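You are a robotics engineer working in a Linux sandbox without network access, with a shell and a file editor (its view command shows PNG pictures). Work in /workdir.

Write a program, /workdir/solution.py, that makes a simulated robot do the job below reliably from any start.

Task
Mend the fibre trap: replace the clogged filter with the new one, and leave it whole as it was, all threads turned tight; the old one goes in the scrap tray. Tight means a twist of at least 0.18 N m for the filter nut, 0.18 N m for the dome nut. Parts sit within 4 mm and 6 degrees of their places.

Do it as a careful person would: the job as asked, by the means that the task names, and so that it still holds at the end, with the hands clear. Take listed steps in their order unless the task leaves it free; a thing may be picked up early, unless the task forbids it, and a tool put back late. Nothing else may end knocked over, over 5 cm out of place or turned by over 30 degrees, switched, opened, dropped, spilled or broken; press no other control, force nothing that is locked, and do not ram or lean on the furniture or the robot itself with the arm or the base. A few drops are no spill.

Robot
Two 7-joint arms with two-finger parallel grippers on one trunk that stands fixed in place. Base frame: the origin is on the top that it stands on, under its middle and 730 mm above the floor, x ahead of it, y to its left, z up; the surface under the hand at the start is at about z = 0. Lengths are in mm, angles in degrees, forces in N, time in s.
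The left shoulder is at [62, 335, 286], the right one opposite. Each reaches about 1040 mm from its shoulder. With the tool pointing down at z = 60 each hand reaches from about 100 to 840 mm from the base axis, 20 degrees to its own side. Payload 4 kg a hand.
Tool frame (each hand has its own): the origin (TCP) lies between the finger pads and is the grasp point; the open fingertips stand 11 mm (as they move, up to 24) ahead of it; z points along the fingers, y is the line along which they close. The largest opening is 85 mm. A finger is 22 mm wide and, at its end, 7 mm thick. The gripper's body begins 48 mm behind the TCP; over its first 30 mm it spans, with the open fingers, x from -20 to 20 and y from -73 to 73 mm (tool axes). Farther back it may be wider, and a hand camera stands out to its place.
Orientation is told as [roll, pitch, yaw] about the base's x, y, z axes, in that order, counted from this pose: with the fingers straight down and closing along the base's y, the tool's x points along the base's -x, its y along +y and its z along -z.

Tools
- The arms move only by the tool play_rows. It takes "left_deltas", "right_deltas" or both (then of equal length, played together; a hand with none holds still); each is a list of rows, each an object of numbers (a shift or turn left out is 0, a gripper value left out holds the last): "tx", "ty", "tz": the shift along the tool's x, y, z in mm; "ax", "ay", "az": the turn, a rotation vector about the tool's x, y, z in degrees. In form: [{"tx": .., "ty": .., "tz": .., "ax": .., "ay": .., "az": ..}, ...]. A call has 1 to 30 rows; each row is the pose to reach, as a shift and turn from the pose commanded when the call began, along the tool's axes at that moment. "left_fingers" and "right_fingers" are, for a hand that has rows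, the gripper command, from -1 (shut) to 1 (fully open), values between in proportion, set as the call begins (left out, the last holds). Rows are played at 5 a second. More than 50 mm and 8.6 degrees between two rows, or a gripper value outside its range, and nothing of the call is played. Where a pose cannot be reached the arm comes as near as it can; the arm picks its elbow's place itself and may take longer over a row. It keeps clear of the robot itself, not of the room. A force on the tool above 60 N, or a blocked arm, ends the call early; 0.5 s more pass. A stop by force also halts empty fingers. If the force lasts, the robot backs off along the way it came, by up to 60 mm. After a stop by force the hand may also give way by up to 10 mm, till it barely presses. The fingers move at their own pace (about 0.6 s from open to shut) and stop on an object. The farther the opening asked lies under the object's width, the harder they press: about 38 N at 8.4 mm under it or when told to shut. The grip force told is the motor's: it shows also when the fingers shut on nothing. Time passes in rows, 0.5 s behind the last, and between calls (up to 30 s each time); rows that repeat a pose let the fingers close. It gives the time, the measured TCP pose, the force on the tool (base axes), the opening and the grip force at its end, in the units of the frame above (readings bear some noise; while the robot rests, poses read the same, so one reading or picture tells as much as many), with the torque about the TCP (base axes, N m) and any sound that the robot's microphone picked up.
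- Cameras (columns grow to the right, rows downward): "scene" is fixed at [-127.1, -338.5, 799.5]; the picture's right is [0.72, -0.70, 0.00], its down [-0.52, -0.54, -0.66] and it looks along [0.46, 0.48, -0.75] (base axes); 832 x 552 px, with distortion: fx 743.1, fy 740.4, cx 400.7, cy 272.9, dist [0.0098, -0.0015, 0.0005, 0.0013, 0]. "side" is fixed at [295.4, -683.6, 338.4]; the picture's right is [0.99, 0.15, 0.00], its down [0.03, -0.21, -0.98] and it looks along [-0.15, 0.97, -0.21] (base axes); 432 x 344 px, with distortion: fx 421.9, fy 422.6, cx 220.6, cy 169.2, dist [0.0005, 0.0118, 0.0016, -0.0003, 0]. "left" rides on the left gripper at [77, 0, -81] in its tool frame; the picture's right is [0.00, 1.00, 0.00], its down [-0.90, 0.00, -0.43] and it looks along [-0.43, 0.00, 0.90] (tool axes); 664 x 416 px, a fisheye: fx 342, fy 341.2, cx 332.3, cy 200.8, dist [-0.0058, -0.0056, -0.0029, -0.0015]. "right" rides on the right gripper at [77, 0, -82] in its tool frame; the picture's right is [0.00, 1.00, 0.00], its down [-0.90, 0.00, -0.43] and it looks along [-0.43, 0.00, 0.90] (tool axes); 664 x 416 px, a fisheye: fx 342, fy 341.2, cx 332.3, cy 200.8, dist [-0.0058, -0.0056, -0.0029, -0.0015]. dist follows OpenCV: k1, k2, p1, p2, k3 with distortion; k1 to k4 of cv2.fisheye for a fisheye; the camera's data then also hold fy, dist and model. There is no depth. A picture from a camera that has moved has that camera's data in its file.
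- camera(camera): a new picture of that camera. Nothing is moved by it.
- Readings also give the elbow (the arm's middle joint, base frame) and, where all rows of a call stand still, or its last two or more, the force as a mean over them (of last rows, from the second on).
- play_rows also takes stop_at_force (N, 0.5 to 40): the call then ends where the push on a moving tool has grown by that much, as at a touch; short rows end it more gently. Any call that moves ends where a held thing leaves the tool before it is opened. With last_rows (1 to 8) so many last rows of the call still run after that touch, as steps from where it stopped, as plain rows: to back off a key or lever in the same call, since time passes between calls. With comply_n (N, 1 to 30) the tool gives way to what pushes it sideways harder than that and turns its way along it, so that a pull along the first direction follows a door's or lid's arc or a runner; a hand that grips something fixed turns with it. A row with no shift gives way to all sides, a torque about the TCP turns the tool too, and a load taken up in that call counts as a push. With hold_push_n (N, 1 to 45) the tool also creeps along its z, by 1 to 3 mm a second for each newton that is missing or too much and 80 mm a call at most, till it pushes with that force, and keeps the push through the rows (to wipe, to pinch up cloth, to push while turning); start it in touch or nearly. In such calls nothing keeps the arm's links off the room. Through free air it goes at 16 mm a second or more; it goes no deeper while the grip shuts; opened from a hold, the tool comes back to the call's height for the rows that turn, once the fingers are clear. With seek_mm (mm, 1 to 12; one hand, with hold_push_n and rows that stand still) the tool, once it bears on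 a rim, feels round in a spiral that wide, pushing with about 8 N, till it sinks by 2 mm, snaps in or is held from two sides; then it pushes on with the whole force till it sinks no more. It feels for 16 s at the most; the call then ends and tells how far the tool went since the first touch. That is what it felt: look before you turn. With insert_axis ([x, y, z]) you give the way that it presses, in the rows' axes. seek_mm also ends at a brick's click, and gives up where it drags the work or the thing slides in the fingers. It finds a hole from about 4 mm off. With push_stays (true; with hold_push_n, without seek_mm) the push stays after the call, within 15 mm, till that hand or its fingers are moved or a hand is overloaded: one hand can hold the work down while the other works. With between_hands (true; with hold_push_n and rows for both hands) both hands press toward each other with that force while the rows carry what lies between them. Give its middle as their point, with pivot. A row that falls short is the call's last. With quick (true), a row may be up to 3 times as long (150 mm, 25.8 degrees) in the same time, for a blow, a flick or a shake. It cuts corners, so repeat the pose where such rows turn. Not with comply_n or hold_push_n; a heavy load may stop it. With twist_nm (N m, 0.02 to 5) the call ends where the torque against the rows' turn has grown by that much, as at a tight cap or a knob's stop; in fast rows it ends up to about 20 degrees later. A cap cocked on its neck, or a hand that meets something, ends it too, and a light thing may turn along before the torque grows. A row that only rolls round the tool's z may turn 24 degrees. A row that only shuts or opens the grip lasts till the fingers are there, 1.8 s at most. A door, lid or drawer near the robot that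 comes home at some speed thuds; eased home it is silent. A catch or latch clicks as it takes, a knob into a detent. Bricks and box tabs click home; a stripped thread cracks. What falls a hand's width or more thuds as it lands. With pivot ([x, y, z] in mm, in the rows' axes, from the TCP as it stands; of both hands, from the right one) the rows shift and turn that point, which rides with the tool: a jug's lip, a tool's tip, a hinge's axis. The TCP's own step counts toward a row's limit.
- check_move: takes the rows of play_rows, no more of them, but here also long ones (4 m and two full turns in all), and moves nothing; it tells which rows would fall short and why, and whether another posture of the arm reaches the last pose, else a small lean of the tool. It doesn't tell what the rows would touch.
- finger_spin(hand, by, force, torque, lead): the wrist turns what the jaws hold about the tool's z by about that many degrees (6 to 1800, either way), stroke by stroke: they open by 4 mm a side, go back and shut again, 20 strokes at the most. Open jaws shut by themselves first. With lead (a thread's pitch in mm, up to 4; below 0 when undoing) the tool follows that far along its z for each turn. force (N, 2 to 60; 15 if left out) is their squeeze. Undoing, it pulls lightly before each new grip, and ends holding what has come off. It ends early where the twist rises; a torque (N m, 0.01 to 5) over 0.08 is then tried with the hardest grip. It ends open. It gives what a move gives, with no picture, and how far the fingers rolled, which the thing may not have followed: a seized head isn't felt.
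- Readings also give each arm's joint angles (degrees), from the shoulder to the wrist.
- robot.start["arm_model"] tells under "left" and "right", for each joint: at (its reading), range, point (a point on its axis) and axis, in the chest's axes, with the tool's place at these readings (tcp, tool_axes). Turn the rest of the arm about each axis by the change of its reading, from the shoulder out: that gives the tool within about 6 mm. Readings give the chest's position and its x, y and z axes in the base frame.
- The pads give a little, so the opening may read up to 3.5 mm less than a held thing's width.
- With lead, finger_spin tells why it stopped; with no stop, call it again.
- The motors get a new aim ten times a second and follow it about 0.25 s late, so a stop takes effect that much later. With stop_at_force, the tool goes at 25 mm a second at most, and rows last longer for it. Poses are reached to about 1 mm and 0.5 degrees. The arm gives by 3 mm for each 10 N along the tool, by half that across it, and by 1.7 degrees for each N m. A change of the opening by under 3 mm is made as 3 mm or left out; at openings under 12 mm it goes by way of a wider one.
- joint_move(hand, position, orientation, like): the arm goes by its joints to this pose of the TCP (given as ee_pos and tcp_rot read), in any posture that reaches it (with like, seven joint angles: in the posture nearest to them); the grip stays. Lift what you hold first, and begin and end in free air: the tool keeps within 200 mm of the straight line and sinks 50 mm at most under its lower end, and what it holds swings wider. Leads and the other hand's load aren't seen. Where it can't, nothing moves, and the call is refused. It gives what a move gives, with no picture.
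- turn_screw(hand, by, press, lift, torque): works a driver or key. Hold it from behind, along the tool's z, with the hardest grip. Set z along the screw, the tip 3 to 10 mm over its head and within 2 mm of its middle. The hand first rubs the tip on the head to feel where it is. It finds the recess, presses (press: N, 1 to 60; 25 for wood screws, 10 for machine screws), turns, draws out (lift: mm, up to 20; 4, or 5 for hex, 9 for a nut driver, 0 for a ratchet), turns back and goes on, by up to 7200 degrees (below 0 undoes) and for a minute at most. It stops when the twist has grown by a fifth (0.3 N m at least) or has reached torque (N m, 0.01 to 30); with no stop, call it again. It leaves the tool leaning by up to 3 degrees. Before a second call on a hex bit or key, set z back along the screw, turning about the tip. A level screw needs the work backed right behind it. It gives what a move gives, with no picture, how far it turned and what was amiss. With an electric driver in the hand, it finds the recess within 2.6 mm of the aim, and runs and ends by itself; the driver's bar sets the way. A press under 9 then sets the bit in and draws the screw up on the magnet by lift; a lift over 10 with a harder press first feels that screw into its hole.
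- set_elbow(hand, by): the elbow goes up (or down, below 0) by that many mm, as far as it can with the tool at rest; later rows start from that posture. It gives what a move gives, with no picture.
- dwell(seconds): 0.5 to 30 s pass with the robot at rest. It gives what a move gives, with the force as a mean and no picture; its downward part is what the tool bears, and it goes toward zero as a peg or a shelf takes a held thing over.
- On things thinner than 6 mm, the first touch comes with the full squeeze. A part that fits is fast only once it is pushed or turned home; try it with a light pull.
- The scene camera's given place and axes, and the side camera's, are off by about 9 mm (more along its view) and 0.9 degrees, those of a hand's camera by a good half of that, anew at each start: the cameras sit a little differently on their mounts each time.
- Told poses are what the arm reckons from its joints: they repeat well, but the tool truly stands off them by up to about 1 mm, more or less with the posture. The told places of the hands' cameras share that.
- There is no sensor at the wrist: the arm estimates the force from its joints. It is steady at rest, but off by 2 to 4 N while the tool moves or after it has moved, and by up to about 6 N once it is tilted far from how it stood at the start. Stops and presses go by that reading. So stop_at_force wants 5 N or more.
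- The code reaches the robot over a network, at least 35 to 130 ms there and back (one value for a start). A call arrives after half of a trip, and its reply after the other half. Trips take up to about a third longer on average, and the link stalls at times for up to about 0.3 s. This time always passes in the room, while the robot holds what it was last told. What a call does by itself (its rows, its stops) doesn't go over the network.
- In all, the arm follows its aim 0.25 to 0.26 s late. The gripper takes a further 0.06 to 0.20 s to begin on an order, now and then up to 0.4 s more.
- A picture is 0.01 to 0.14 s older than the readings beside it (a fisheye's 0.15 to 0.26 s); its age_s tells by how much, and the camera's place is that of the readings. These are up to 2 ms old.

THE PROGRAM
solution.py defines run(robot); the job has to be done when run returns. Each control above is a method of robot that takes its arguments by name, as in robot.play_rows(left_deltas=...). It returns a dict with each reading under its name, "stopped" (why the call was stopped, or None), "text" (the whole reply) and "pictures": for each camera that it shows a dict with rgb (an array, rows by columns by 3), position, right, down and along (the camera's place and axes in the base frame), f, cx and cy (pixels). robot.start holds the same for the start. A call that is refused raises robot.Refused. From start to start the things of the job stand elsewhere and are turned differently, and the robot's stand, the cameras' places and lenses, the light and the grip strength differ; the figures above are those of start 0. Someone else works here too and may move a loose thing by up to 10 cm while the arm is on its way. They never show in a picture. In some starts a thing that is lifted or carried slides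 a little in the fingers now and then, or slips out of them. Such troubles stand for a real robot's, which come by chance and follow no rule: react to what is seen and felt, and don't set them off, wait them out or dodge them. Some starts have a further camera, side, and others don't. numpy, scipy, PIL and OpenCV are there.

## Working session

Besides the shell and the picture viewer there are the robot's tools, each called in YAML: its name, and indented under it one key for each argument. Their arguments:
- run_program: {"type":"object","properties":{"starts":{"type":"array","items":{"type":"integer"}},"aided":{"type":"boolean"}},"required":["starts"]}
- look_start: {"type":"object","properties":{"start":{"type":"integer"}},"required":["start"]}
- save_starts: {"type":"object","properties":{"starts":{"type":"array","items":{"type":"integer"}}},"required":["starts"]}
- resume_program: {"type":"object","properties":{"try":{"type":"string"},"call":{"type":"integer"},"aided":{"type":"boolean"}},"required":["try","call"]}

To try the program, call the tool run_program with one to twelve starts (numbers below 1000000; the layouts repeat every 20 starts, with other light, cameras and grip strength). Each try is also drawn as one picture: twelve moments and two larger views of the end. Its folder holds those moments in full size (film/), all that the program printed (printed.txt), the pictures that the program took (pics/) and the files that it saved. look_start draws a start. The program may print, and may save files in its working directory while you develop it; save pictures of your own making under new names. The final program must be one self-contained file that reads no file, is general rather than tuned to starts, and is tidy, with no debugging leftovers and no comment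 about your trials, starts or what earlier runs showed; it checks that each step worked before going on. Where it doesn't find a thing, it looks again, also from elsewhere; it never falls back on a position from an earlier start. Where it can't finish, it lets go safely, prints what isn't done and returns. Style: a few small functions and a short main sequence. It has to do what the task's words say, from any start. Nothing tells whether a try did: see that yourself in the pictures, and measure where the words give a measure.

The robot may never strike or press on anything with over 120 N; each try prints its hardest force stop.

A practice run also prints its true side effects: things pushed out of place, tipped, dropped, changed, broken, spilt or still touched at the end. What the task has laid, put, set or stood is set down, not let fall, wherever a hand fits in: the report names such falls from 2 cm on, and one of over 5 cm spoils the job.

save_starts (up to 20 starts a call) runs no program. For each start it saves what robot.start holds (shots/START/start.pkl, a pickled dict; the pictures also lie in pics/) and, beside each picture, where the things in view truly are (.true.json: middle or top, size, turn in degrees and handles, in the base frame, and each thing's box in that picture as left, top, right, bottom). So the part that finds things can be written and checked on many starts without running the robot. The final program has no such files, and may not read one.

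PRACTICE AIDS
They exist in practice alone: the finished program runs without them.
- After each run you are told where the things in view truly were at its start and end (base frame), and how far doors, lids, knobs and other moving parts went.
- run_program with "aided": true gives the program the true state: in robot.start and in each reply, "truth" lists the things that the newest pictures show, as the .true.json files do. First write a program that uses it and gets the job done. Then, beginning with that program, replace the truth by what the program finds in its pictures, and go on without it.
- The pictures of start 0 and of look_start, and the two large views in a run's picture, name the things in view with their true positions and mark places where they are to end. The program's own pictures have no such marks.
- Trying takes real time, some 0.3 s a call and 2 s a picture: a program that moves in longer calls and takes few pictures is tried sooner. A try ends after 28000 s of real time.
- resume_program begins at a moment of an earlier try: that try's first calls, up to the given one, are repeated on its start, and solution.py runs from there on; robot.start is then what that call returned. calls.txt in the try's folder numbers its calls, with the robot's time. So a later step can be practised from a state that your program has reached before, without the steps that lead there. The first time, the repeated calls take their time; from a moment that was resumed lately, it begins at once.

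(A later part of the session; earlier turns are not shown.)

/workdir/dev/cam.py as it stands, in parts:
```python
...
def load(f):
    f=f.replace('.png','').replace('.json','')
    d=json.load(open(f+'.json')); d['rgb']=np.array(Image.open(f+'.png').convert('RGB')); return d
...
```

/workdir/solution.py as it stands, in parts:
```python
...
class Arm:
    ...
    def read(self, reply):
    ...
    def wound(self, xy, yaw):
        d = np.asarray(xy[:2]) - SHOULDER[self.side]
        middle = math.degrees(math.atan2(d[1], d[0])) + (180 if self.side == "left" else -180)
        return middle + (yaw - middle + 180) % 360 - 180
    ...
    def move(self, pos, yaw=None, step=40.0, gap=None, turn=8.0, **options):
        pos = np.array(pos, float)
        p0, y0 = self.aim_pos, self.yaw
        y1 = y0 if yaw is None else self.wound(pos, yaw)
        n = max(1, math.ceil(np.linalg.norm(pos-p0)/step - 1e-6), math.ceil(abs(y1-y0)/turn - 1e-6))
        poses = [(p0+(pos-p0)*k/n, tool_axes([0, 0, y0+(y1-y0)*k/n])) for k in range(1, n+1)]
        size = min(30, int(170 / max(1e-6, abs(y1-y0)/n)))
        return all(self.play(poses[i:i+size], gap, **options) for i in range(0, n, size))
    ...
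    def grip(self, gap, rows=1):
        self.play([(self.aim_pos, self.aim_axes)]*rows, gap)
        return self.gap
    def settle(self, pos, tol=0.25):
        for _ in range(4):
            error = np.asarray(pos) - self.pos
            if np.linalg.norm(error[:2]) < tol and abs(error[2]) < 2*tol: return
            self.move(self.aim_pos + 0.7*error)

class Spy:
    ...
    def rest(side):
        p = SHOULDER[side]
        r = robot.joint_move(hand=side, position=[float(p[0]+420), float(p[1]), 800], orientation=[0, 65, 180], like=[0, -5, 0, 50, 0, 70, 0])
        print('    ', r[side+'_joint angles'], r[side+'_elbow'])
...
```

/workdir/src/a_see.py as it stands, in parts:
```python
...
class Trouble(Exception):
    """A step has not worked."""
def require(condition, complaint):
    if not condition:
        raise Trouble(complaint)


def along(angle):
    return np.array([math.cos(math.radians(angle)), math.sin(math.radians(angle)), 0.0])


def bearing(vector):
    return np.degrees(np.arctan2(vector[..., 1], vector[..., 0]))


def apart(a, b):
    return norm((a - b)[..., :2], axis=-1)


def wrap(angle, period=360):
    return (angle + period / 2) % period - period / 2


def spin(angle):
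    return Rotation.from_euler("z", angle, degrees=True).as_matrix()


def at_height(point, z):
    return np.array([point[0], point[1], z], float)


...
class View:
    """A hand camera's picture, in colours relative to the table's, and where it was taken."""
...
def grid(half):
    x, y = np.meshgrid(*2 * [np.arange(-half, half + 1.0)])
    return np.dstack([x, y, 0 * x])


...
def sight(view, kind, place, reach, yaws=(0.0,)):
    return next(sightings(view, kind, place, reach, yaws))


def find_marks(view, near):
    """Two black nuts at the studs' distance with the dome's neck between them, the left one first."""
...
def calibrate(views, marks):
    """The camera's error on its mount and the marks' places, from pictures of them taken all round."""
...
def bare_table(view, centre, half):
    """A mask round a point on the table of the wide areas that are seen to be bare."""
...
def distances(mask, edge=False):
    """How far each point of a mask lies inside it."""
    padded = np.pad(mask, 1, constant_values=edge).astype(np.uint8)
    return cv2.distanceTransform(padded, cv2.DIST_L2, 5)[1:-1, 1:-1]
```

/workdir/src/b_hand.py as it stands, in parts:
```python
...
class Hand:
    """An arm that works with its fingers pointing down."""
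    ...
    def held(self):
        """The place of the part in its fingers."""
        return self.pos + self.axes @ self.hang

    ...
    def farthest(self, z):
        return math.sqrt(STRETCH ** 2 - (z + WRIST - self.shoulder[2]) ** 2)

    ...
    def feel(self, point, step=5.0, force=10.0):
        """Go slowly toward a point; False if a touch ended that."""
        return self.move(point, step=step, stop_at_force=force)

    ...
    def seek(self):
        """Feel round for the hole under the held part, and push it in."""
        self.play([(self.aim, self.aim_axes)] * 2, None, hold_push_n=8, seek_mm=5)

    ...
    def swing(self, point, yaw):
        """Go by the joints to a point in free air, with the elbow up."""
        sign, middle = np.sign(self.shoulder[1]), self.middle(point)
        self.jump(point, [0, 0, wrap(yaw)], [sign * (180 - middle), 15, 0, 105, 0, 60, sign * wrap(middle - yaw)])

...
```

```bash
cd /workdir; cat > src/c_job.py <<'E'


# ------------------------------------------------------------------ the bench

TABLE = 520                 # the map of the table reaches this far from the trap
HIGH = 340.0                # a height of the TCP that clears everything on the table
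# Upright cylinders as x, y, radius and the height of their top; for the hand, of their foot over the TCP.
TRAP_SHAPE = [(0, 0, 68, 161), (STUD, 0, 20, 70), (70, 28, 55, 8), (70, -28, 55, 8)]
HAND_SHAPE = [(0, 50, 27, 20), (-80, 28, 28, 60), (0, 0, 65, 100)]


@dataclass(eq=False)
class Part:
    name: str
    kind: Kind
    mark: int = 2           # it belongs on the left stud, the right one or the rod
    loose: bool = False     # it is out of the trap
    place: np.ndarray = None
    yaw: float = 0.0

    @property
    def shape(self):
        return [(0, 0, self.kind.radius, self.kind.height)] + [(STUD, 0, 18, 6)] * (self.kind is DOME)

    @property
    def yaws(self):
        """The turns at which it may look different."""
        return self.yaw + np.arange(-90, 90, {DOME: 2, TRAY: 10}[self.kind]) if self.kind in (DOME, TRAY) else [0.0]


def cylinders(shape, place, yaw):
    """A shape that is alike at both ends, set down at a place: centre, radius and top of each cylinder."""
    return [(place + spin(yaw) @ [x, y, 0] * end, radius, place[2] + top)
            for x, y, radius, top in shape for end in ((1, -1) if x else (1,))]


class Bench:
    """What is known of the table and the things on it, and the hand that is at work there."""

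    def __init__(self, robot):
        self.hands = [Hand(robot, "left"), Hand(robot, "right")]
        self.hand = None
        self.centre, self.ears = np.array([260.0, 0.0, 0.0]), 90.0
        self.open_table = None
        self.old_filter = Part("clogged filter", OLD_FILTER)
        self.new_filter = Part("new filter", NEW_FILTER, loose=True)
        self.tray = Part("scrap tray", TRAY, loose=True)
        self.covers = [Part("left dome nut", DOME_NUT, 0), Part("right dome nut", DOME_NUT, 1),
                       Part("dome", DOME), Part("filter nut", FILTER_NUT), Part("lid", LID), Part("sleeve", SLEEVE)]

    def others(self, part):
        return [p for p in (self.tray, self.new_filter, self.old_filter, *self.covers)
                if p is not part and p.loose and p.place is not None]

    def room(self, points):
        """How far points lie from anything on the table that is no part of the job."""
        x, y, _ = np.clip(points - self.centre + TABLE, 0, 2 * TABLE).astype(int).T
        return self.open_table[y, x]

    def seat(self, hand, part):
        return at_height(hand.marks[part.mark], part.kind.seat)

    def facing(self, hand, part):
        """A hand's yaw for a part in the trap: its camera over a stud and clear of the dome."""
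        if part.kind is DOME_NUT:
            return self.ears + 180 * (part.mark == 0)
        middle = hand.middle(self.centre)
        return middle + wrap(self.ears + 90 * (part.kind is DOME) - middle, 180)


def use(bench, hand):
    """Let this hand work, with the other one at rest."""
    if hand is not bench.hand:
        withdraw(bench)
        bench.hand = hand
        hand.swing(at_height(bench.centre, HIGH), hand.middle(bench.centre))
    return hand


def withdraw(bench):
    hand = bench.hand
    if hand:
        hand.move(at_height(hand.aim, HIGH))
        hand.move(at_height(bench.centre, HIGH))
        hand.rest()
        bench.hand = None


def travel(bench, hand, place, yaw):
    """Go and hover over a place. Far ways lead by the trap, where there is room to turn the hand."""
    use(bench, hand)
    height = max(215.0, hand.load.kind.hold + 140 if hand.load else 0)
    near = apart(place, hand.aim) < 130 and abs(wrap(yaw - hand.aim_yaw)) < 10
    for goal in [place] if near else [bench.centre, place]:
        z = height if bench.room(np.linspace(hand.aim, goal, 30)).min() > 15 else height + 130
        for point in (at_height(hand.aim, z), at_height(goal, z)):
            if norm(point - hand.aim) > 3:
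                hand.move(point)
        if goal is bench.centre and abs(hand.swivel) > 40 and not hand.load:
            hand.move(at_height(goal, HIGH))
            hand.swing(hand.aim, yaw)
        hand.move(at_height(goal, z), yaw)
    hand.move(at_height(place, height))


def crowding(bench, part, places, yaw, obstacles):
    """For each place, a figure that grows as the part and the hand on it come near anything else."""
    kind = part.kind
    shape = [(x, y * side, radius, kind.hold + foot) for side in (-1, 1)
             for x, y, radius, foot in HAND_SHAPE + [(0, kind.width / 2 + 14, 14, -FINGERS)]]
    shape += [(*centre[:2], radius, 0) for centre, radius, _ in cylinders(part.shape, 0 * UP, 90)]
    gaps = []
    for x, y, radius, foot in shape:
        centres = places + spin(yaw) @ [x, y, 0]
        gaps.append(bench.room(centres) - radius)
        gaps += [apart(centres, centre) - radius - size for centre, size, top in obstacles if top > foot - 15]
    return np.exp(-np.array(gaps) / 12).sum(0)


def choose(bench, part, hands, centre, reach=0.0, yaws=range(0, 360, 15), ignore=None):
    """The hand, the place within reach of a centre and the yaw that leave a part the most room."""
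    obstacles = cylinders(TRAP_SHAPE, bench.centre, bench.ears)
    obstacles += [(axis, 75, math.inf) for axis in (0 * UP, *(hand.shoulder for hand in bench.hands))]
    obstacles += [c for p in bench.others(part) if p is not ignore for c in cylinders(p.shape, p.place, p.yaw)]
    offsets = grid(30 if reach else 0).reshape(-1, 3) / 30
    offsets = offsets[norm(offsets, axis=1) <= 1]
    places, options = centre + reach * offsets, []
    for hand, yaw in product(hands, yaws):
        out = apart(places, hand.shoulder)
        margin = np.minimum(out - NEAREST, hand.farthest(215) - out)
        wrist = np.maximum(abs(wrap(yaw - hand.middle(places))),
                           abs(hand.wound(places, yaw) - hand.middle(bench.centre)))
        cost = crowding(bench, part, places, yaw, obstacles) + np.exp(-margin / 25) + 0.05 * (wrist / 90) ** 2
        cost += 0.3 * (offsets ** 2).sum(1) + np.exp((hand.shoulder[0] - places[:, 0]) / 12)
        cost += 0.1 * (hand is not bench.hand) + 1e9 * ((margin < 0) | (wrist > 140))
        options.append((cost.min(), hand, places[cost.argmin()], yaw))
    cost, *choice = min(options, key=lambda option: option[0])
    require(cost < 1e9, "it is out of reach")
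    return choice


# ------------------------------------------------------------------ finding

def tour(bench):
    """Pictures of the table from above, from one place after another."""
    for y, turn in product((0, -170, 170), (-90, 90)):
        point = at_height(bench.centre + [-30, y, 0], HIGH + 40)
        hand = use(bench, bench.hands[y > 0])
        hand.move(at_height(hand.aim, point[2]))
        hand.move(point, hand.middle(point) + turn)
        yield hand.look()


def locate(bench, part, views, reach, least=0.5):
    """Take a part's place from the best of its sightings near the last known one; False if there is none."""
    near = bench.centre if part.place is None else part.place
    taken = [p for p in bench.others(part) if TRAY not in (p.kind, part.kind)]
    found = [seen for view in views for seen in sightings(view, part.kind, near, reach, part.yaws, 1 + (reach > 20))
             if seen.quality > least
             and all(apart(seen.place, p.place) > p.kind.radius + part.kind.radius - 4 for p in taken)]
    if found:
        best = max(found, key=lambda seen: seen.quality)
        part.place, part.yaw = best.place, best.yaw
    return bool(found)


def search(bench, part):
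    require(any(locate(bench, part, [view], 400, 0.6) for view in tour(bench)), f"the {part.name} is not to be seen")


def watch(bench, hand):
    """Look whether the loose things still stand where they did; True if one has been moved."""
    view, moved = hand.look(), False
    for part in bench.others(hand.load):
        before = part.place
        if apart(before, hand.pos) < 300 and sight(view, part.kind, before, 8, [part.yaw]).quality < 0.35:
            locate(bench, part, [view], 115, 0.65)
            moved |= apart(part.place, before) > 10
    return moved


def look_round(bench, hand, marks):
    """Pictures of the trap from all sides, which also put the hand's camera right."""
    use(bench, hand)
    middle, views = hand.middle(bench.centre), []
    for z, turn, side in zip(4 * [320] + 4 * [220], (-120, -40, 40, 120, 120, 40, -40, -120), 4 * (-65, 65)):
        hand.move(at_height(bench.centre + side * along(middle + 90), z), middle + turn)
        views.append(hand.look())
    hand.mount, marks = calibrate(views, marks)
    hand.marks = np.array([*marks[:2], marks[:2].mean(0)])
    return views


def survey(bench):
    """Find the trap, the tray, the new filter and the free room on the table."""
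    if not bench.hand:
        for hand in bench.hands:
            hand.rest()
    marks = next((m for m in (find_marks(view, bench.centre) for view in tour(bench)) if m is not None), None)
    require(marks is not None, "the trap is not to be seen")
    bench.centre = at_height(marks[2], 0)
    views = [view for hand in bench.hands for view in look_round(bench, hand, marks)]
    left, right, rod = np.mean([hand.marks for hand in bench.hands], axis=0)
    bench.centre, bench.ears = at_height(rod, 0), bearing(left - right)
    for part in (bench.tray, bench.new_filter):
        if not locate(bench, part, views[:4] + views[8:12], 400, 0.6):
            search(bench, part)
    bare = np.any([bare_table(view, bench.centre, TABLE) for view in views], axis=0)
    known = [c for p in bench.others(None) for c in cylinders(p.shape, p.place, p.yaw)]
    for centre, radius, _ in known + cylinders(TRAP_SHAPE, bench.centre, bench.ears):
        bare |= apart(bench.centre + grid(TABLE), centre) < radius + 25
    bench.open_table = distances(bare)


def approach(bench, part):
    """Hover over a loose thing that has just been seen there; gives the hand."""
    for _ in range(4):
        yaws = (part.yaw - 90, part.yaw + 90) if part.kind is DOME else range(0, 360, 15)
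        hand, place, yaw = choose(bench, part, bench.hands, part.place, 60.0 * (part is bench.tray), yaws)
        before = part.place
        travel(bench, hand, place, yaw)
        if watch(bench, hand):
            continue
        if not locate(bench, part, [hand.look()], 115):
            search(bench, part)
        elif apart(part.place, before) < 15:
            return hand
    raise Trouble(f"the {part.name} does not stay where it is")


def confirm(hand, part, place, tolerance):
    """See that a part stands at a place, and note where exactly."""
    seen = sight(hand.look(), part.kind, place, 8, part.yaws)
    require(seen.quality > 0.35 and apart(seen.place, place) < tolerance, f"the {part.name} is not where it should be")
    part.place, part.yaw = seen.place, seen.yaw


def check_load(hand):
    """See that the part is still in the fingers, and how it hangs there."""
    kind, view = hand.load.kind, hand.look()
    seen = sight(view, kind, hand.held, 12, hand.yaw + hand.skew + (np.arange(-8, 9) if kind is DOME else np.zeros(1)))
    require(seen.quality > 0.3 and hand.gap > kind.width - 6, "it slipped out of the fingers")
    hand.hang, hand.skew = (seen.place - hand.pos) @ hand.axes, seen.yaw - hand.yaw


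# ------------------------------------------------------------------ handling

def lower(hand, z, step=5.0, force=10.0):
    """Lower the held part, or else the TCP, to a height; False if it touches something before."""
    return hand.feel(hand.aim + (z - (hand.held if hand.load else hand.pos)[2]) * UP, step, force)


def straddle(hand, part):
    """From above, bring the open fingers down round a part."""
    kind = part.kind
    hand.move(at_height(part.place, hand.aim[2]), gap=kind.width + 14)
    require(lower(hand, part.place[2] + kind.height + FINGERS + 8), "something is in the hand's way")
    confirm(hand, part, part.place, 7)
    yaw = hand.aim_yaw + wrap(part.yaw + 90 - hand.aim_yaw, 180) * (kind is DOME)
    hand.settle(part.place, yaw)
    require(lower(hand, part.place[2] + kind.hold, 3), "something is in the fingers' way")
    hand.settle(part.place, yaw)


def lift(hand, part):
    """Grip the part between the fingers and raise it."""
    kind = part.kind
    hand.grip(kind.squeeze)
    require(abs(hand.gap - kind.width) < 5, f"the fingers have missed the {part.name}")
    hand.hang, hand.skew = (part.place - hand.pos) @ hand.axes, part.yaw - hand.yaw
    hand.load = part
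    require(lower(hand, max(kind.entry, part.place[2]) + 10 if not part.loose else 25, 4, 15), f"the {part.name} sticks")
    part.loose = True
    check_load(hand)


def let_go(hand):
    """Open the fingers and raise them just clear of the part."""
    part, hand.load = hand.load, None
    part.place, part.yaw = hand.held, hand.yaw + hand.skew
    hand.grip(part.kind.width + 14)
    hand.move(hand.aim + (part.kind.height + FINGERS + 12 - part.kind.hold) * UP, step=10)


def set_down(bench, hand, tray=None):
    """Stand the held part on a free spot of the table, or in the tray."""
    part = hand.load
    for _ in range(3):
        centre, reach = (at_height(tray.place, 4), 25.0) if tray else (bench.centre, 330.0)
        _, place, yaw = choose(bench, part, [hand], centre, reach, ignore=tray)
        travel(bench, hand, place, yaw)
        if not watch(bench, hand):
            break
    check_load(hand)
    hand.settle(place, yaw)
    require(lower(hand, place[2] + 12), "something is in the way")
    lower(hand, place[2] - 3, 1.5, 7)
    require(hand.held[2] < place[2] + 4, "something is in the way")
    let_go(hand)
    confirm(hand, part, at_height(part.place, place[2]), 8)


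def insert(bench, hand):
    """Put the held part on its seat in the trap; a nut goes as far as its thread."""
    part, kind = hand.load, hand.load.kind
    seat = bench.seat(hand, part) + kind.thread * UP
    travel(bench, hand, seat, bench.ears - hand.skew if kind is DOME else bench.facing(hand, part))
    check_load(hand)
    yaw = bearing(hand.marks[0] - hand.marks[1]) - hand.skew if kind is DOME else hand.aim_yaw
    hand.settle(seat, yaw)
    lower(hand, kind.entry + 5)
    hand.settle(seat, yaw)
    lower(hand, seat[2] - 3, 1.5, 7)
    for _ in range(2):
        if hand.held[2] > seat[2] + 2.5:
            hand.seek()
            lower(hand, seat[2] - 3, 1.5, 7)
    require(hand.held[2] < seat[2] + 2.5, f"the {part.name} does not go on")
    let_go(hand)
    part.loose = False
    confirm(hand, part, seat, 3)


def wrench_hand(bench, part):
    """The hand whose wrist has the most play at a part in the trap."""
    return min(bench.hands, key=lambda hand: abs(wrap(bench.facing(hand, part) - hand.middle(bench.centre))))


def stroke_angle(nut):
    """How far a nut can be turned in one go with the hand clear of the dome."""
    return 60.0 if nut.kind is DOME_NUT else 120.0


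def unscrew(hand, nut):
    """Turn the nut between the fingers, stroke by stroke, till a light pull raises it."""
    kind, angle = nut.kind, stroke_angle(nut)
    middle = hand.aim_yaw
    for turns in np.arange(angle, 360 * (kind.thread / PITCH + 3), angle) / 360:
        grasp = nut.place + (kind.hold + min(turns * PITCH, kind.thread)) * UP
        hand.move(grasp, middle - angle / 2, gap=kind.width + 14)
        hand.move(grasp, middle + angle / 2, gap=0)
        require(abs(hand.gap - kind.width) < 5, f"the fingers have missed the {nut.name}")
        if turns > 1 and turns * 360 % 120 < 1:
            z = hand.pos[2]
            hand.move(grasp + 4 * UP, step=2)
            if hand.pos[2] - z > 2.3:
                hand.move(hand.aim, middle)
                nut.place = at_height(hand.pos, hand.pos[2] - kind.hold)
                return
    raise Trouble(f"the {nut.name} does not come off")


def turn_nut(hand, nut, angle, squeeze):
    """One stroke clockwise. Gives the twist at its end, by how the torque drops as the fingers open."""
    grasp, middle = at_height(nut.place, nut.kind.seat + nut.kind.hold), hand.aim_yaw
    hand.move(grasp, middle + angle)
    hand.move(grasp, middle, gap=squeeze)
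    require(abs(hand.gap - nut.kind.width) < 5, f"the fingers have missed the {nut.name}")
    hand.grip(squeeze)
    twist = hand.twist
    hand.grip(nut.kind.width + 14)
    return twist - hand.twist


def tighten(bench, nut):
    """Run a nut down with a grip that slips before the thread can suffer, then draw it tight."""
    hand, kind, angle = wrench_hand(bench, nut), nut.kind, stroke_angle(nut)
    travel(bench, hand, nut.place, bench.facing(hand, nut) - angle / 2)
    straddle(hand, nut)
    lower(hand, kind.seat + kind.hold, 3)
    strokes = range(int(360 * (kind.thread / PITCH + 3) / angle))
    require(any(turn_nut(hand, nut, angle, kind.width - 4) > 0.12 for _ in strokes), f"the {nut.name} does not take")
    require(any(turn_nut(hand, nut, 12, 0) > 0.3 for _ in range(20)), f"the {nut.name} does not get tight")
    hand.move(hand.aim + 25 * UP, step=10)
    confirm(hand, nut, bench.seat(hand, nut), 2)


# ------------------------------------------------------------------ the job

def take_out(bench, hand, part):
    part.place, part.yaw = bench.seat(hand, part), bench.ears
    travel(bench, hand, part.place, bench.facing(hand, part))
    straddle(hand, part)
    if part.kind.thread:
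        unscrew(hand, part)
    lift(hand, part)


def remove(bench, part):
    """Take a part off the trap and stand it aside."""
    if not part.loose:
        hands = [wrench_hand(bench, part)] if part.kind is DOME_NUT else bench.hands
        hand = choose(bench, part, hands, bench.centre, 330.0)[0]
        take_out(bench, hand, part)
        set_down(bench, hand)


def scrap(bench, part):
    """Take the clogged filter out and stand it in the tray."""
    approach(bench, bench.tray)
    hand = choose(bench, part, bench.hands, bench.tray.place, 25.0, ignore=bench.tray)[0]
    take_out(bench, hand, part)
    set_down(bench, hand, bench.tray)


def refit(bench, part):
    """Put a part on the trap, and tighten it if it is a nut."""
    if part.loose:
        hand = approach(bench, part)
        straddle(hand, part)
        lift(hand, part)
        insert(bench, hand)
    if part.kind.thread:
        tighten(bench, part)


def recover(bench):
    """After a mishap, free the hand and raise it."""
    hand = bench.hand
    if hand and hand.load:
        part = hand.load
        try:
            check_load(hand)
        except Trouble:
            part.place, hand.load = at_height(hand.pos, 0), None
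        else:
            require(lower(hand, 130, 4, 15), f"the {part.name} sticks")
            set_down(bench, hand)
    if hand:
        hand.grip(hand.gap + 10 if hand.gap < 70 else hand.gap)
        hand.move(at_height(hand.aim, max(hand.aim[2], 215)), step=15)


def attempt(bench, step, *part):
    """Do a step, with fresh tries after a mishap; False if it can't be done."""
    for _ in range(3):
        try:
            step(bench, *part)
            return True
        except Trouble as trouble:
            print(f"{step.__name__}: {trouble}")
            recover(bench)
    return False


def run(robot):
    bench = Bench(robot)
    steps = [(survey,), *((remove, part) for part in bench.covers), (scrap, bench.old_filter),
             *((refit, part) for part in (bench.new_filter, *reversed(bench.covers)))]
    while steps and attempt(bench, *steps[0]):
        steps.pop(0)
    withdraw(bench)
    print("Not done:" if steps else "The trap is mended.", *(f"{s[0].__name__} {s[-1].name}" for s in steps if s[1:]))
E
cat > dev/wrap.py <<'E'


# ================================================================== development wrapper
import sys, time, pickle, traceback
LOG = open('log.txt', 'w', buffering=1)
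np.set_printoptions(precision=2, suppress=True, linewidth=200)
def log(*a): print(*a, file=LOG)
NAMES = {id(v): k for k, v in list(globals().items()) if isinstance(v, Kind)}
TRUE = dict(DOME_NUT='dome nut', FILTER_NUT='filter nut', LID='filter lid', SLEEVE='foam sleeve', OLD_FILTER='clogged filter', NEW_FILTER='new filter', DOME='trap dome', NECK='trap dome', TRAY='scrap tray')
class Spy:
    def __init__(self, robot):
        self.r = robot; self.start = robot.start; self.Refused = robot.Refused; self.n = 0; self.seen = {}; self.truth = []; self.t = 0
        self.things(robot.start)
    def things(self, rep):
        if rep.get('truth') is None: return
        self.truth = [t for t in rep['truth'] if 'centre' in t]
        for t in self.truth:
            key = (t['name'], tuple(t['centre']), t['yaw'] if 'nut' not in t['name'] else 0, t['tilt'])
            if key not in self.seen:
                self.seen[key] = 1
                log('      truth', t['name'], t['centre'], 'yaw', t['yaw'], 'tilt', t['tilt'], t['foot_top_z'])
    def __getattr__(self, name):
        f = getattr(self.r, name)
        def call(**kw):
            self.n += 1
            try: rep = f(**kw)
            except self.r.Refused as e:
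                log('#%d %s REFUSED %s' % (self.n, name, e)); raise
            self.t = rep.get('t', self.t)
            h = kw.get('hand') or ('left' if 'left_deltas' in kw else 'right')
            if name == 'dwell': pass
            elif name == 'camera': log('#%d camera %s' % (self.n, kw['camera']))
            else:
                rows = kw.get(h+'_deltas')
                o = {k: (round(v, 2) if isinstance(v, float) else v) for k, v in kw.items() if not k.endswith('_deltas') and k not in ('hand', 'like', 'position', 'orientation')}
                if h+'_fingers' in o: o['gap'] = round((kw[h+'_fingers']+1)*42.5, 1); del o[h+'_fingers']
                d = '' if not rows else '%dx' % len(rows) + str([round(rows[-1].get(k, 0), 1) for k in ('tx', 'ty', 'tz', 'az')])
                log('#%d t%s %s %s%s %s -> %s %s F%s Tz %s gap %s/%s j%s' % (self.n, rep.get('t'), h[0].upper(), '' if rows else name, d, o or '', rep.get(h+'_ee_pos'), rep.get(h+'_tcp_rot'), rep.get(h+'_force'), (rep.get(h+'_ft_torque') or [0]*3)[2], rep.get(h+'_finger_gap'), rep.get(h+'_grasp_force'), [int(rep[h+'_joint angles'][k]) for k in (2, 3, 6)] if h+'_joint angles' in rep else ''))
            if name != 'camera':
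                for l in rep['text'].split('\n'):
                    if l.strip() and not (l.startswith(('left_', 'right_', 'chest', 't:')) or 'joints allow' in l): log('      |', l)
            self.things(rep)
            return rep
        return call
SPY = None
def brief(x):
    if isinstance(x, Part): return x.name
    if isinstance(x, Hand): return x.side
    if isinstance(x, (list, tuple)): return '[' + ' '.join(brief(v) for v in x[:4]) + ']'
    if isinstance(x, (float, np.floating)): return '%.2f' % x
    if isinstance(x, (np.ndarray, int, bool, str, np.bool_)): return str(x).replace('\n', '')
    return '.'
def traced(name, before=True):
    f = globals()[name]
    def g(*a, **k):
        if before: log('>>', name, *[brief(x) for x in a], '@%d' % SPY.n)
        t = time.process_time()
        try: r = f(*a, **k)
        except Trouble as e:
            log('!!', name, e, '@%d' % SPY.n); raise
        if r is not None or not before: log('<<', name, *([] if before else [brief(x) for x in a]), '=', brief(r), 'cpu %.1f' % (time.process_time()-t))
        return r
    g.__name__ = name
    globals()[name] = g
for n in ('survey', 'remove', 'scrap', 'refit', 'recover', 'approach', 'search', 'straddle', 'lift', 'set_down', 'insert', 'unscrew', 'tighten'):
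    if n in globals(): traced(n)
for n in ('choose', 'calibrate', 'find_marks', 'watch', 'locate', 'turn_nut'):
    if n in globals(): traced(n, False)
def nearest_truth(kind, place):
    T = [t for t in SPY.truth if t['name'] == TRUE.get(NAMES.get(id(kind)))]
    if not T: return ''
    t = min(T, key=lambda t: apart(np.array(t['centre']), place))
    return 'err %s tyaw %s tilt %s' % (place - [*t['centre'][:2], t['foot_top_z'][0]], t['yaw'], t['tilt'])
_sightings = sightings
def sightings(view, kind, place, reach, yaws=(0.0,), count=1):
    for s in _sightings(view, kind, place, reach, yaws, count):
        if sys._getframe(2).f_code.co_name not in ('calibrate', 'find_marks'):
            log('   see', NAMES.get(id(kind)), sys._getframe(2).f_code.co_name, 'r', reach, s.place, 'yaw %.1f q %.2f' % (s.yaw, s.quality), 'd', s.place - place, nearest_truth(kind, s.place))
        yield s
_check_load = check_load
def check_load(hand):
    look = hand.look; keep = []
    hand.look = lambda: keep.append(look()) or keep[0]
    try: _check_load(hand)
    finally: del hand.look
    p, y, q = fit(keep[0], hand.load.kind, hand.held, hand.yaw + hand.skew, 3.0)
    log('   load', hand.load.name, 'hang', hand.hang, 'skew %.2f' % wrap(hand.skew), 'free', (p - hand.pos) @ hand.axes, 'share %.2f' % q, 'gap', hand.gap)
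_survey = survey
def survey(bench):
    _survey(bench)
    pickle.dump(dict(centre=bench.centre, ears=bench.ears, open=bench.open_table.clip(0, 255).astype(np.uint8), tray=(bench.tray.place, bench.tray.yaw), new=bench.new_filter.place,
                     mounts=[h.mount for h in bench.hands], marks=[h.marks for h in bench.hands]), open('survey.pkl', 'wb'))
    if STOP_AFTER_SURVEY: raise SystemError
survey.__name__ = 'survey'
STOP_AFTER_SURVEY = False
_run = run
def run(robot):
    global SPY
    SPY = Spy(robot)
    try: _run(SPY)
    except SystemError: pass
    except Exception:
        log(traceback.format_exc()); print(traceback.format_exc()[-500:])
    print('calls', SPY.n, 't', SPY.t, 'cpu %.0f' % time.process_time())
E
cat > dev/build.sh <<'E'
#!/bin/bash
cd /workdir
cat src/[a-z]_*.py > solution.py
if [ "$1" = dev ]; then cat dev/wrap.py >> solution.py; fi
if [ "$1" = survey ]; then sed 's/^STOP_AFTER_SURVEY = False/STOP_AFTER_SURVEY = True/' dev/wrap.py >> solution.py; fi
python3 -m py_compile solution.py && wc -l solution.py
E
chmod +x dev/build.sh; dev/build.sh survey
cat > dev/t3.py <<'E'
import sys,glob,time; sys.path.insert(0,'/workdir/dev')
exec(''.join(open(f).read() for f in sorted(glob.glob('/workdir/src/[a-z]_*.py'))))
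from cam import load
np.set_printoptions(precision=2,suppress=True,linewidth=200)
T={3:(287,-70),7:(237,-20),12:(287,-20),19:(337,80)}
for s,C in T.items():
  for side in ('left','right'):
    views=[View(load(f),np.zeros(6)) for f in sorted(glob.glob(f'runs/016_start{s}/pics/*_{side}.png'))[2:]]
    t=time.time(); m=find_marks(views[1],np.array([260,0,0.])); t1=time.time()
    mount,marks=calibrate(views,m)
    print(s,side,(m[:,:2]-C).ravel(),mount,(marks[:,:2]-C).ravel(),'%.1f %.1f'%(t1-t,time.time()-t1))
E
python3 dev/t3.py
```

```text
979 solution.py
3 left [ -1.96  90.97  -1.09 -87.9   -4.09   1.68] [-2.98 -4.1   6.36  0.41 -0.26 -0.24] [ -0.53  88.49  -0.98 -87.61  -0.55   0.11] 0.4 0.7
3 right [  9.83  88.92   8.87 -86.91   8.42   0.83] [ 2.26  7.82  1.63  0.13 -0.16 -0.08] [ -0.26  89.18  -0.72 -87.1   -0.55   0.92] 0.3 0.7
7 left [ -3.69  88.4   -1.7  -84.86  -5.72  -0.74] [-5.09  2.17 -5.03 -0.04 -0.23 -0.18] [ -0.15  88.07   0.32 -88.03   0.21   0.12] 0.4 0.7
7 right [  5.    92.58   4.1  -87.66   3.84   2.36] [2.81 1.1  7.9  0.02 0.03 0.06] [  1.47  88.38   0.73 -87.76   0.91   0.09] 0.4 0.7
12 left [  1.6   85.77   1.26 -89.87   1.23  -0.98] [-1.81 -1.84 -0.32  0.24 -0.44 -0.15] [  0.42  86.67  -0.38 -89.44   0.2   -1.2 ] 0.3 0.6
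12 right [ -3.17  91.62  -6.63 -87.52  -5.69   1.84] [ 0.07 -7.07  1.62  0.04 -0.03 -0.02] [  2.88  87.72  -0.53 -88.41   1.1   -0.53] 0.4 0.7
19 left [ -2.43  81.     0.13 -88.06  -2.69  -6.86] [  0.56   2.3  -13.08   0.63  -0.06   0.02] [ -2.14  88.45   0.69 -87.77  -0.53   0.33] 0.4 0.7
19 right [  3.08  89.99   1.67 -87.38   2.23   0.74] [0.52 0.65 2.61 0.11 0.01 0.03] [  1.02  89.04  -0.32 -86.96   0.43   0.9 ] 0.3 0.7
```

run_program:
  starts: [20,21,22,23]
  aided: true

```text
start 20: the program ran to its end; ended at 97 s after 59 calls; force stops 0; side effects: none; picture: runs/017_start20/film.png
truly, at the start (base frame, mm): new filter middle [295.0, -162.0, 34.0], turned 53.0 degrees; foam sleeve middle [237.0, 30.0, 51.0], turned -90.0 degrees; filter lid middle [237.0, 30.0, 92.0], turned -90.0 degrees; trap dome middle [237.0, 30.0, 106.0], turned -90.0 degrees; filter nut middle [237.0, 30.0, 105.0], turned -90.0 degrees; dome nut middle [237.0, 118.0, 63.0], turned -90.0 degrees; dome nut middle [237.0, -58.0, 63.0], turned -90.0 degrees; scrap tray top [336.0, 334.0, 4.0], turned -105.0 degrees; fibre trap leaflet middle [483.0, -1.0, 133.0], turned -90.0 degrees; scrap tray middle [336.0, 334.0, 15.0], turned -105.0 degrees; clamp bar middle [247.0, -327.0, 21.0], turned 0.0 degrees; clamp bar middle [247.0, -375.0, 21.0], turned 0.0 degrees
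truly, at the end (base frame, mm): new filter middle [295.0, -162.0, 34.0], turned 53.0 degrees; foam sleeve middle [237.0, 30.0, 51.0], turned -90.0 degrees; filter lid middle [237.0, 30.0, 92.0], turned -90.0 degrees; trap dome middle [237.0, 30.0, 106.0], turned -90.0 degrees; filter nut middle [237.0, 30.0, 105.0], turned -90.0 degrees; dome nut middle [237.0, 118.0, 63.0], turned -90.0 degrees; dome nut middle [237.0, -58.0, 63.0], turned -90.0 degrees; scrap tray top [336.0, 334.0, 4.0], turned -105.0 degrees; fibre trap leaflet middle [483.0, -1.0, 133.0], turned -90.0 degrees; clamp bar middle [247.0, -327.0, 21.0], turned 0.0 degrees; scrap tray middle [336.0, 334.0, 15.0], turned -105.0 degrees; clamp bar middle [247.0, -375.0, 21.0], turned 0.0 degrees; strip holder middle [247.0, -393.0, 9.0], turned -90.0 degrees
calls 59 t 96.8 cpu 22

start 21: the program ran to its end; ended at 95 s after 59 calls; force stops 0; side effects: none; picture: runs/017_start21/film.png
truly, at the start (base frame, mm): new filter middle [223.0, -208.0, 34.0], turned -86.0 degrees; foam sleeve middle [237.0, -20.0, 51.0], turned -90.0 degrees; filter lid middle [237.0, -20.0, 92.0], turned -90.0 degrees; trap dome middle [237.0, -20.0, 106.0], turned -90.0 degrees; filter nut middle [237.0, -20.0, 105.0], turned -90.0 degrees; dome nut middle [237.0, 68.0, 63.0], turned -90.0 degrees; dome nut middle [237.0, -108.0, 63.0], turned -90.0 degrees; scrap tray top [364.0, 250.0, 4.0], turned -75.0 degrees; fibre trap leaflet middle [484.0, -125.0, 133.0], turned -96.0 degrees; scrap tray middle [364.0, 250.0, 15.0], turned -75.0 degrees; clamp bar middle [247.0, -377.0, 21.0], turned 0.0 degrees; clamp bar middle [247.0, -425.0, 21.0], turned 0.0 degrees; strip holder middle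 [247.0, -443.0, 9.0], turned -90.0 degrees; heating strip middle [247.0, -470.0, 19.0], turned 0.0 degrees; insulating bar middle [247.0, -512.0, 25.0], turned 0.0 degrees
truly, at the end (base frame, mm): new filter middle [223.0, -208.0, 34.0], turned -86.0 degrees; foam sleeve middle [237.0, -20.0, 51.0], turned -90.0 degrees; filter lid middle [237.0, -20.0, 92.0], turned -90.0 degrees; trap dome middle [237.0, -20.0, 106.0], turned -90.0 degrees; filter nut middle [237.0, -20.0, 105.0], turned -90.0 degrees; dome nut middle [237.0, 68.0, 63.0], turned -90.0 degrees; dome nut middle [237.0, -108.0, 63.0], turned -90.0 degrees; scrap tray top [364.0, 250.0, 4.0], turned -75.0 degrees; fibre trap leaflet middle [484.0, -125.0, 133.0], turned -96.0 degrees; scrap tray middle [364.0, 250.0, 15.0], turned -75.0 degrees; clamp bar middle [247.0, -377.0, 21.0], turned 0.0 degrees; clamp bar middle [247.0, -425.0, 21.0], turned 0.0 degrees; strip holder middle [247.0, -443.0, 9.0], turned -90.0 degrees
calls 59 t 94.8 cpu 22

start 22: the program ran to its end; ended at 99 s after 59 calls; force stops 0; side effects: none; picture: runs/017_start22/film.png
truly, at the start (base frame, mm): new filter middle [111.0, -106.0, 34.0], turned -25.0 degrees; foam sleeve middle [237.0, 30.0, 51.0], turned -90.0 degrees; filter lid middle [237.0, 30.0, 92.0], turned -90.0 degrees; trap dome middle [237.0, 30.0, 106.0], turned -90.0 degrees; filter nut middle [237.0, 30.0, 105.0], turned -90.0 degrees; dome nut middle [237.0, 118.0, 63.0], turned -90.0 degrees; dome nut middle [237.0, -58.0, 63.0], turned -90.0 degrees; scrap tray top [240.0, 245.0, 4.0], turned -125.0 degrees; fibre trap leaflet middle [528.0, 109.0, 133.0], turned -90.0 degrees; scrap tray middle [240.0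, 245.0, 15.0], turned -125.0 degrees; clamp bar middle [247.0, -327.0, 21.0], turned 0.0 degrees
truly, at the end (base frame, mm): new filter middle [111.0, -106.0, 34.0], turned -25.0 degrees; foam sleeve middle [237.0, 30.0, 51.0], turned -90.0 degrees; filter lid middle [237.0, 30.0, 92.0], turned -90.0 degrees; trap dome middle [237.0, 30.0, 106.0], turned -90.0 degrees; filter nut middle [237.0, 30.0, 105.0], turned -90.0 degrees; dome nut middle [237.0, 118.0, 63.0], turned -90.0 degrees; dome nut middle [237.0, -58.0, 63.0], turned -90.0 degrees; scrap tray top [240.0, 245.0, 4.0], turned -125.0 degrees; fibre trap leaflet middle [528.0, 109.0, 133.0], turned -90.0 degrees; scrap tray middle [240.0, 245.0, 15.0], turned -125.0 degrees; clamp bar middle [247.0, -327.0, 21.0], turned 0.0 degrees; clamp bar middle [247.0, -375.0, 21.0], turned 0.0 degrees
calls 59 t 99.0 cpu 22

start 23: the program ran to its end; ended at 97 s after 59 calls; force stops 0; side effects: none; picture: runs/017_start23/film.png
truly, at the start (base frame, mm): new filter middle [129.0, -193.0, 34.0], turned -176.0 degrees; foam sleeve middle [287.0, -70.0, 51.0], turned -90.0 degrees; filter lid middle [287.0, -70.0, 92.0], turned -90.0 degrees; trap dome middle [287.0, -70.0, 106.0], turned -90.0 degrees; filter nut middle [287.0, -70.0, 105.0], turned -90.0 degrees; dome nut middle [287.0, 18.0, 63.0], turned -90.0 degrees; dome nut middle [287.0, -158.0, 63.0], turned -90.0 degrees; scrap tray top [274.0, 129.0, 4.0], turned -102.0 degrees; fibre trap leaflet middle [489.0, -67.0, 133.0], turned -97.0 degrees; scrap tray middle [274.0, 129.0, 15.0], turned -102.0 degrees; clamp bar middle [297.0, -427.0, 21.0], turned 0.0 degrees; clamp bar middle [297.0, -475.0, 21.0],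 turned 0.0 degrees
truly, at the end (base frame, mm): new filter middle [129.0, -193.0, 34.0], turned -176.0 degrees; foam sleeve middle [287.0, -70.0, 51.0], turned -90.0 degrees; filter lid middle [287.0, -70.0, 92.0], turned -90.0 degrees; trap dome middle [287.0, -70.0, 106.0], turned -90.0 degrees; filter nut middle [287.0, -70.0, 105.0], turned -90.0 degrees; dome nut middle [287.0, 18.0, 63.0], turned -90.0 degrees; dome nut middle [287.0, -158.0, 63.0], turned -90.0 degrees; scrap tray top [274.0, 129.0, 4.0], turned -102.0 degrees; fibre trap leaflet middle [489.0, -67.0, 133.0], turned -97.0 degrees; scrap tray middle [274.0, 129.0, 15.0], turned -102.0 degrees; clamp bar middle [297.0, -427.0, 21.0], turned 0.0 degrees; clamp bar middle [297.0, -475.0, 21.0], turned 0.0 degrees; strip holder middle [297.0, -493.0, 9.0], turned -90.0 degrees
calls 59 t 97.3 cpu 22
```

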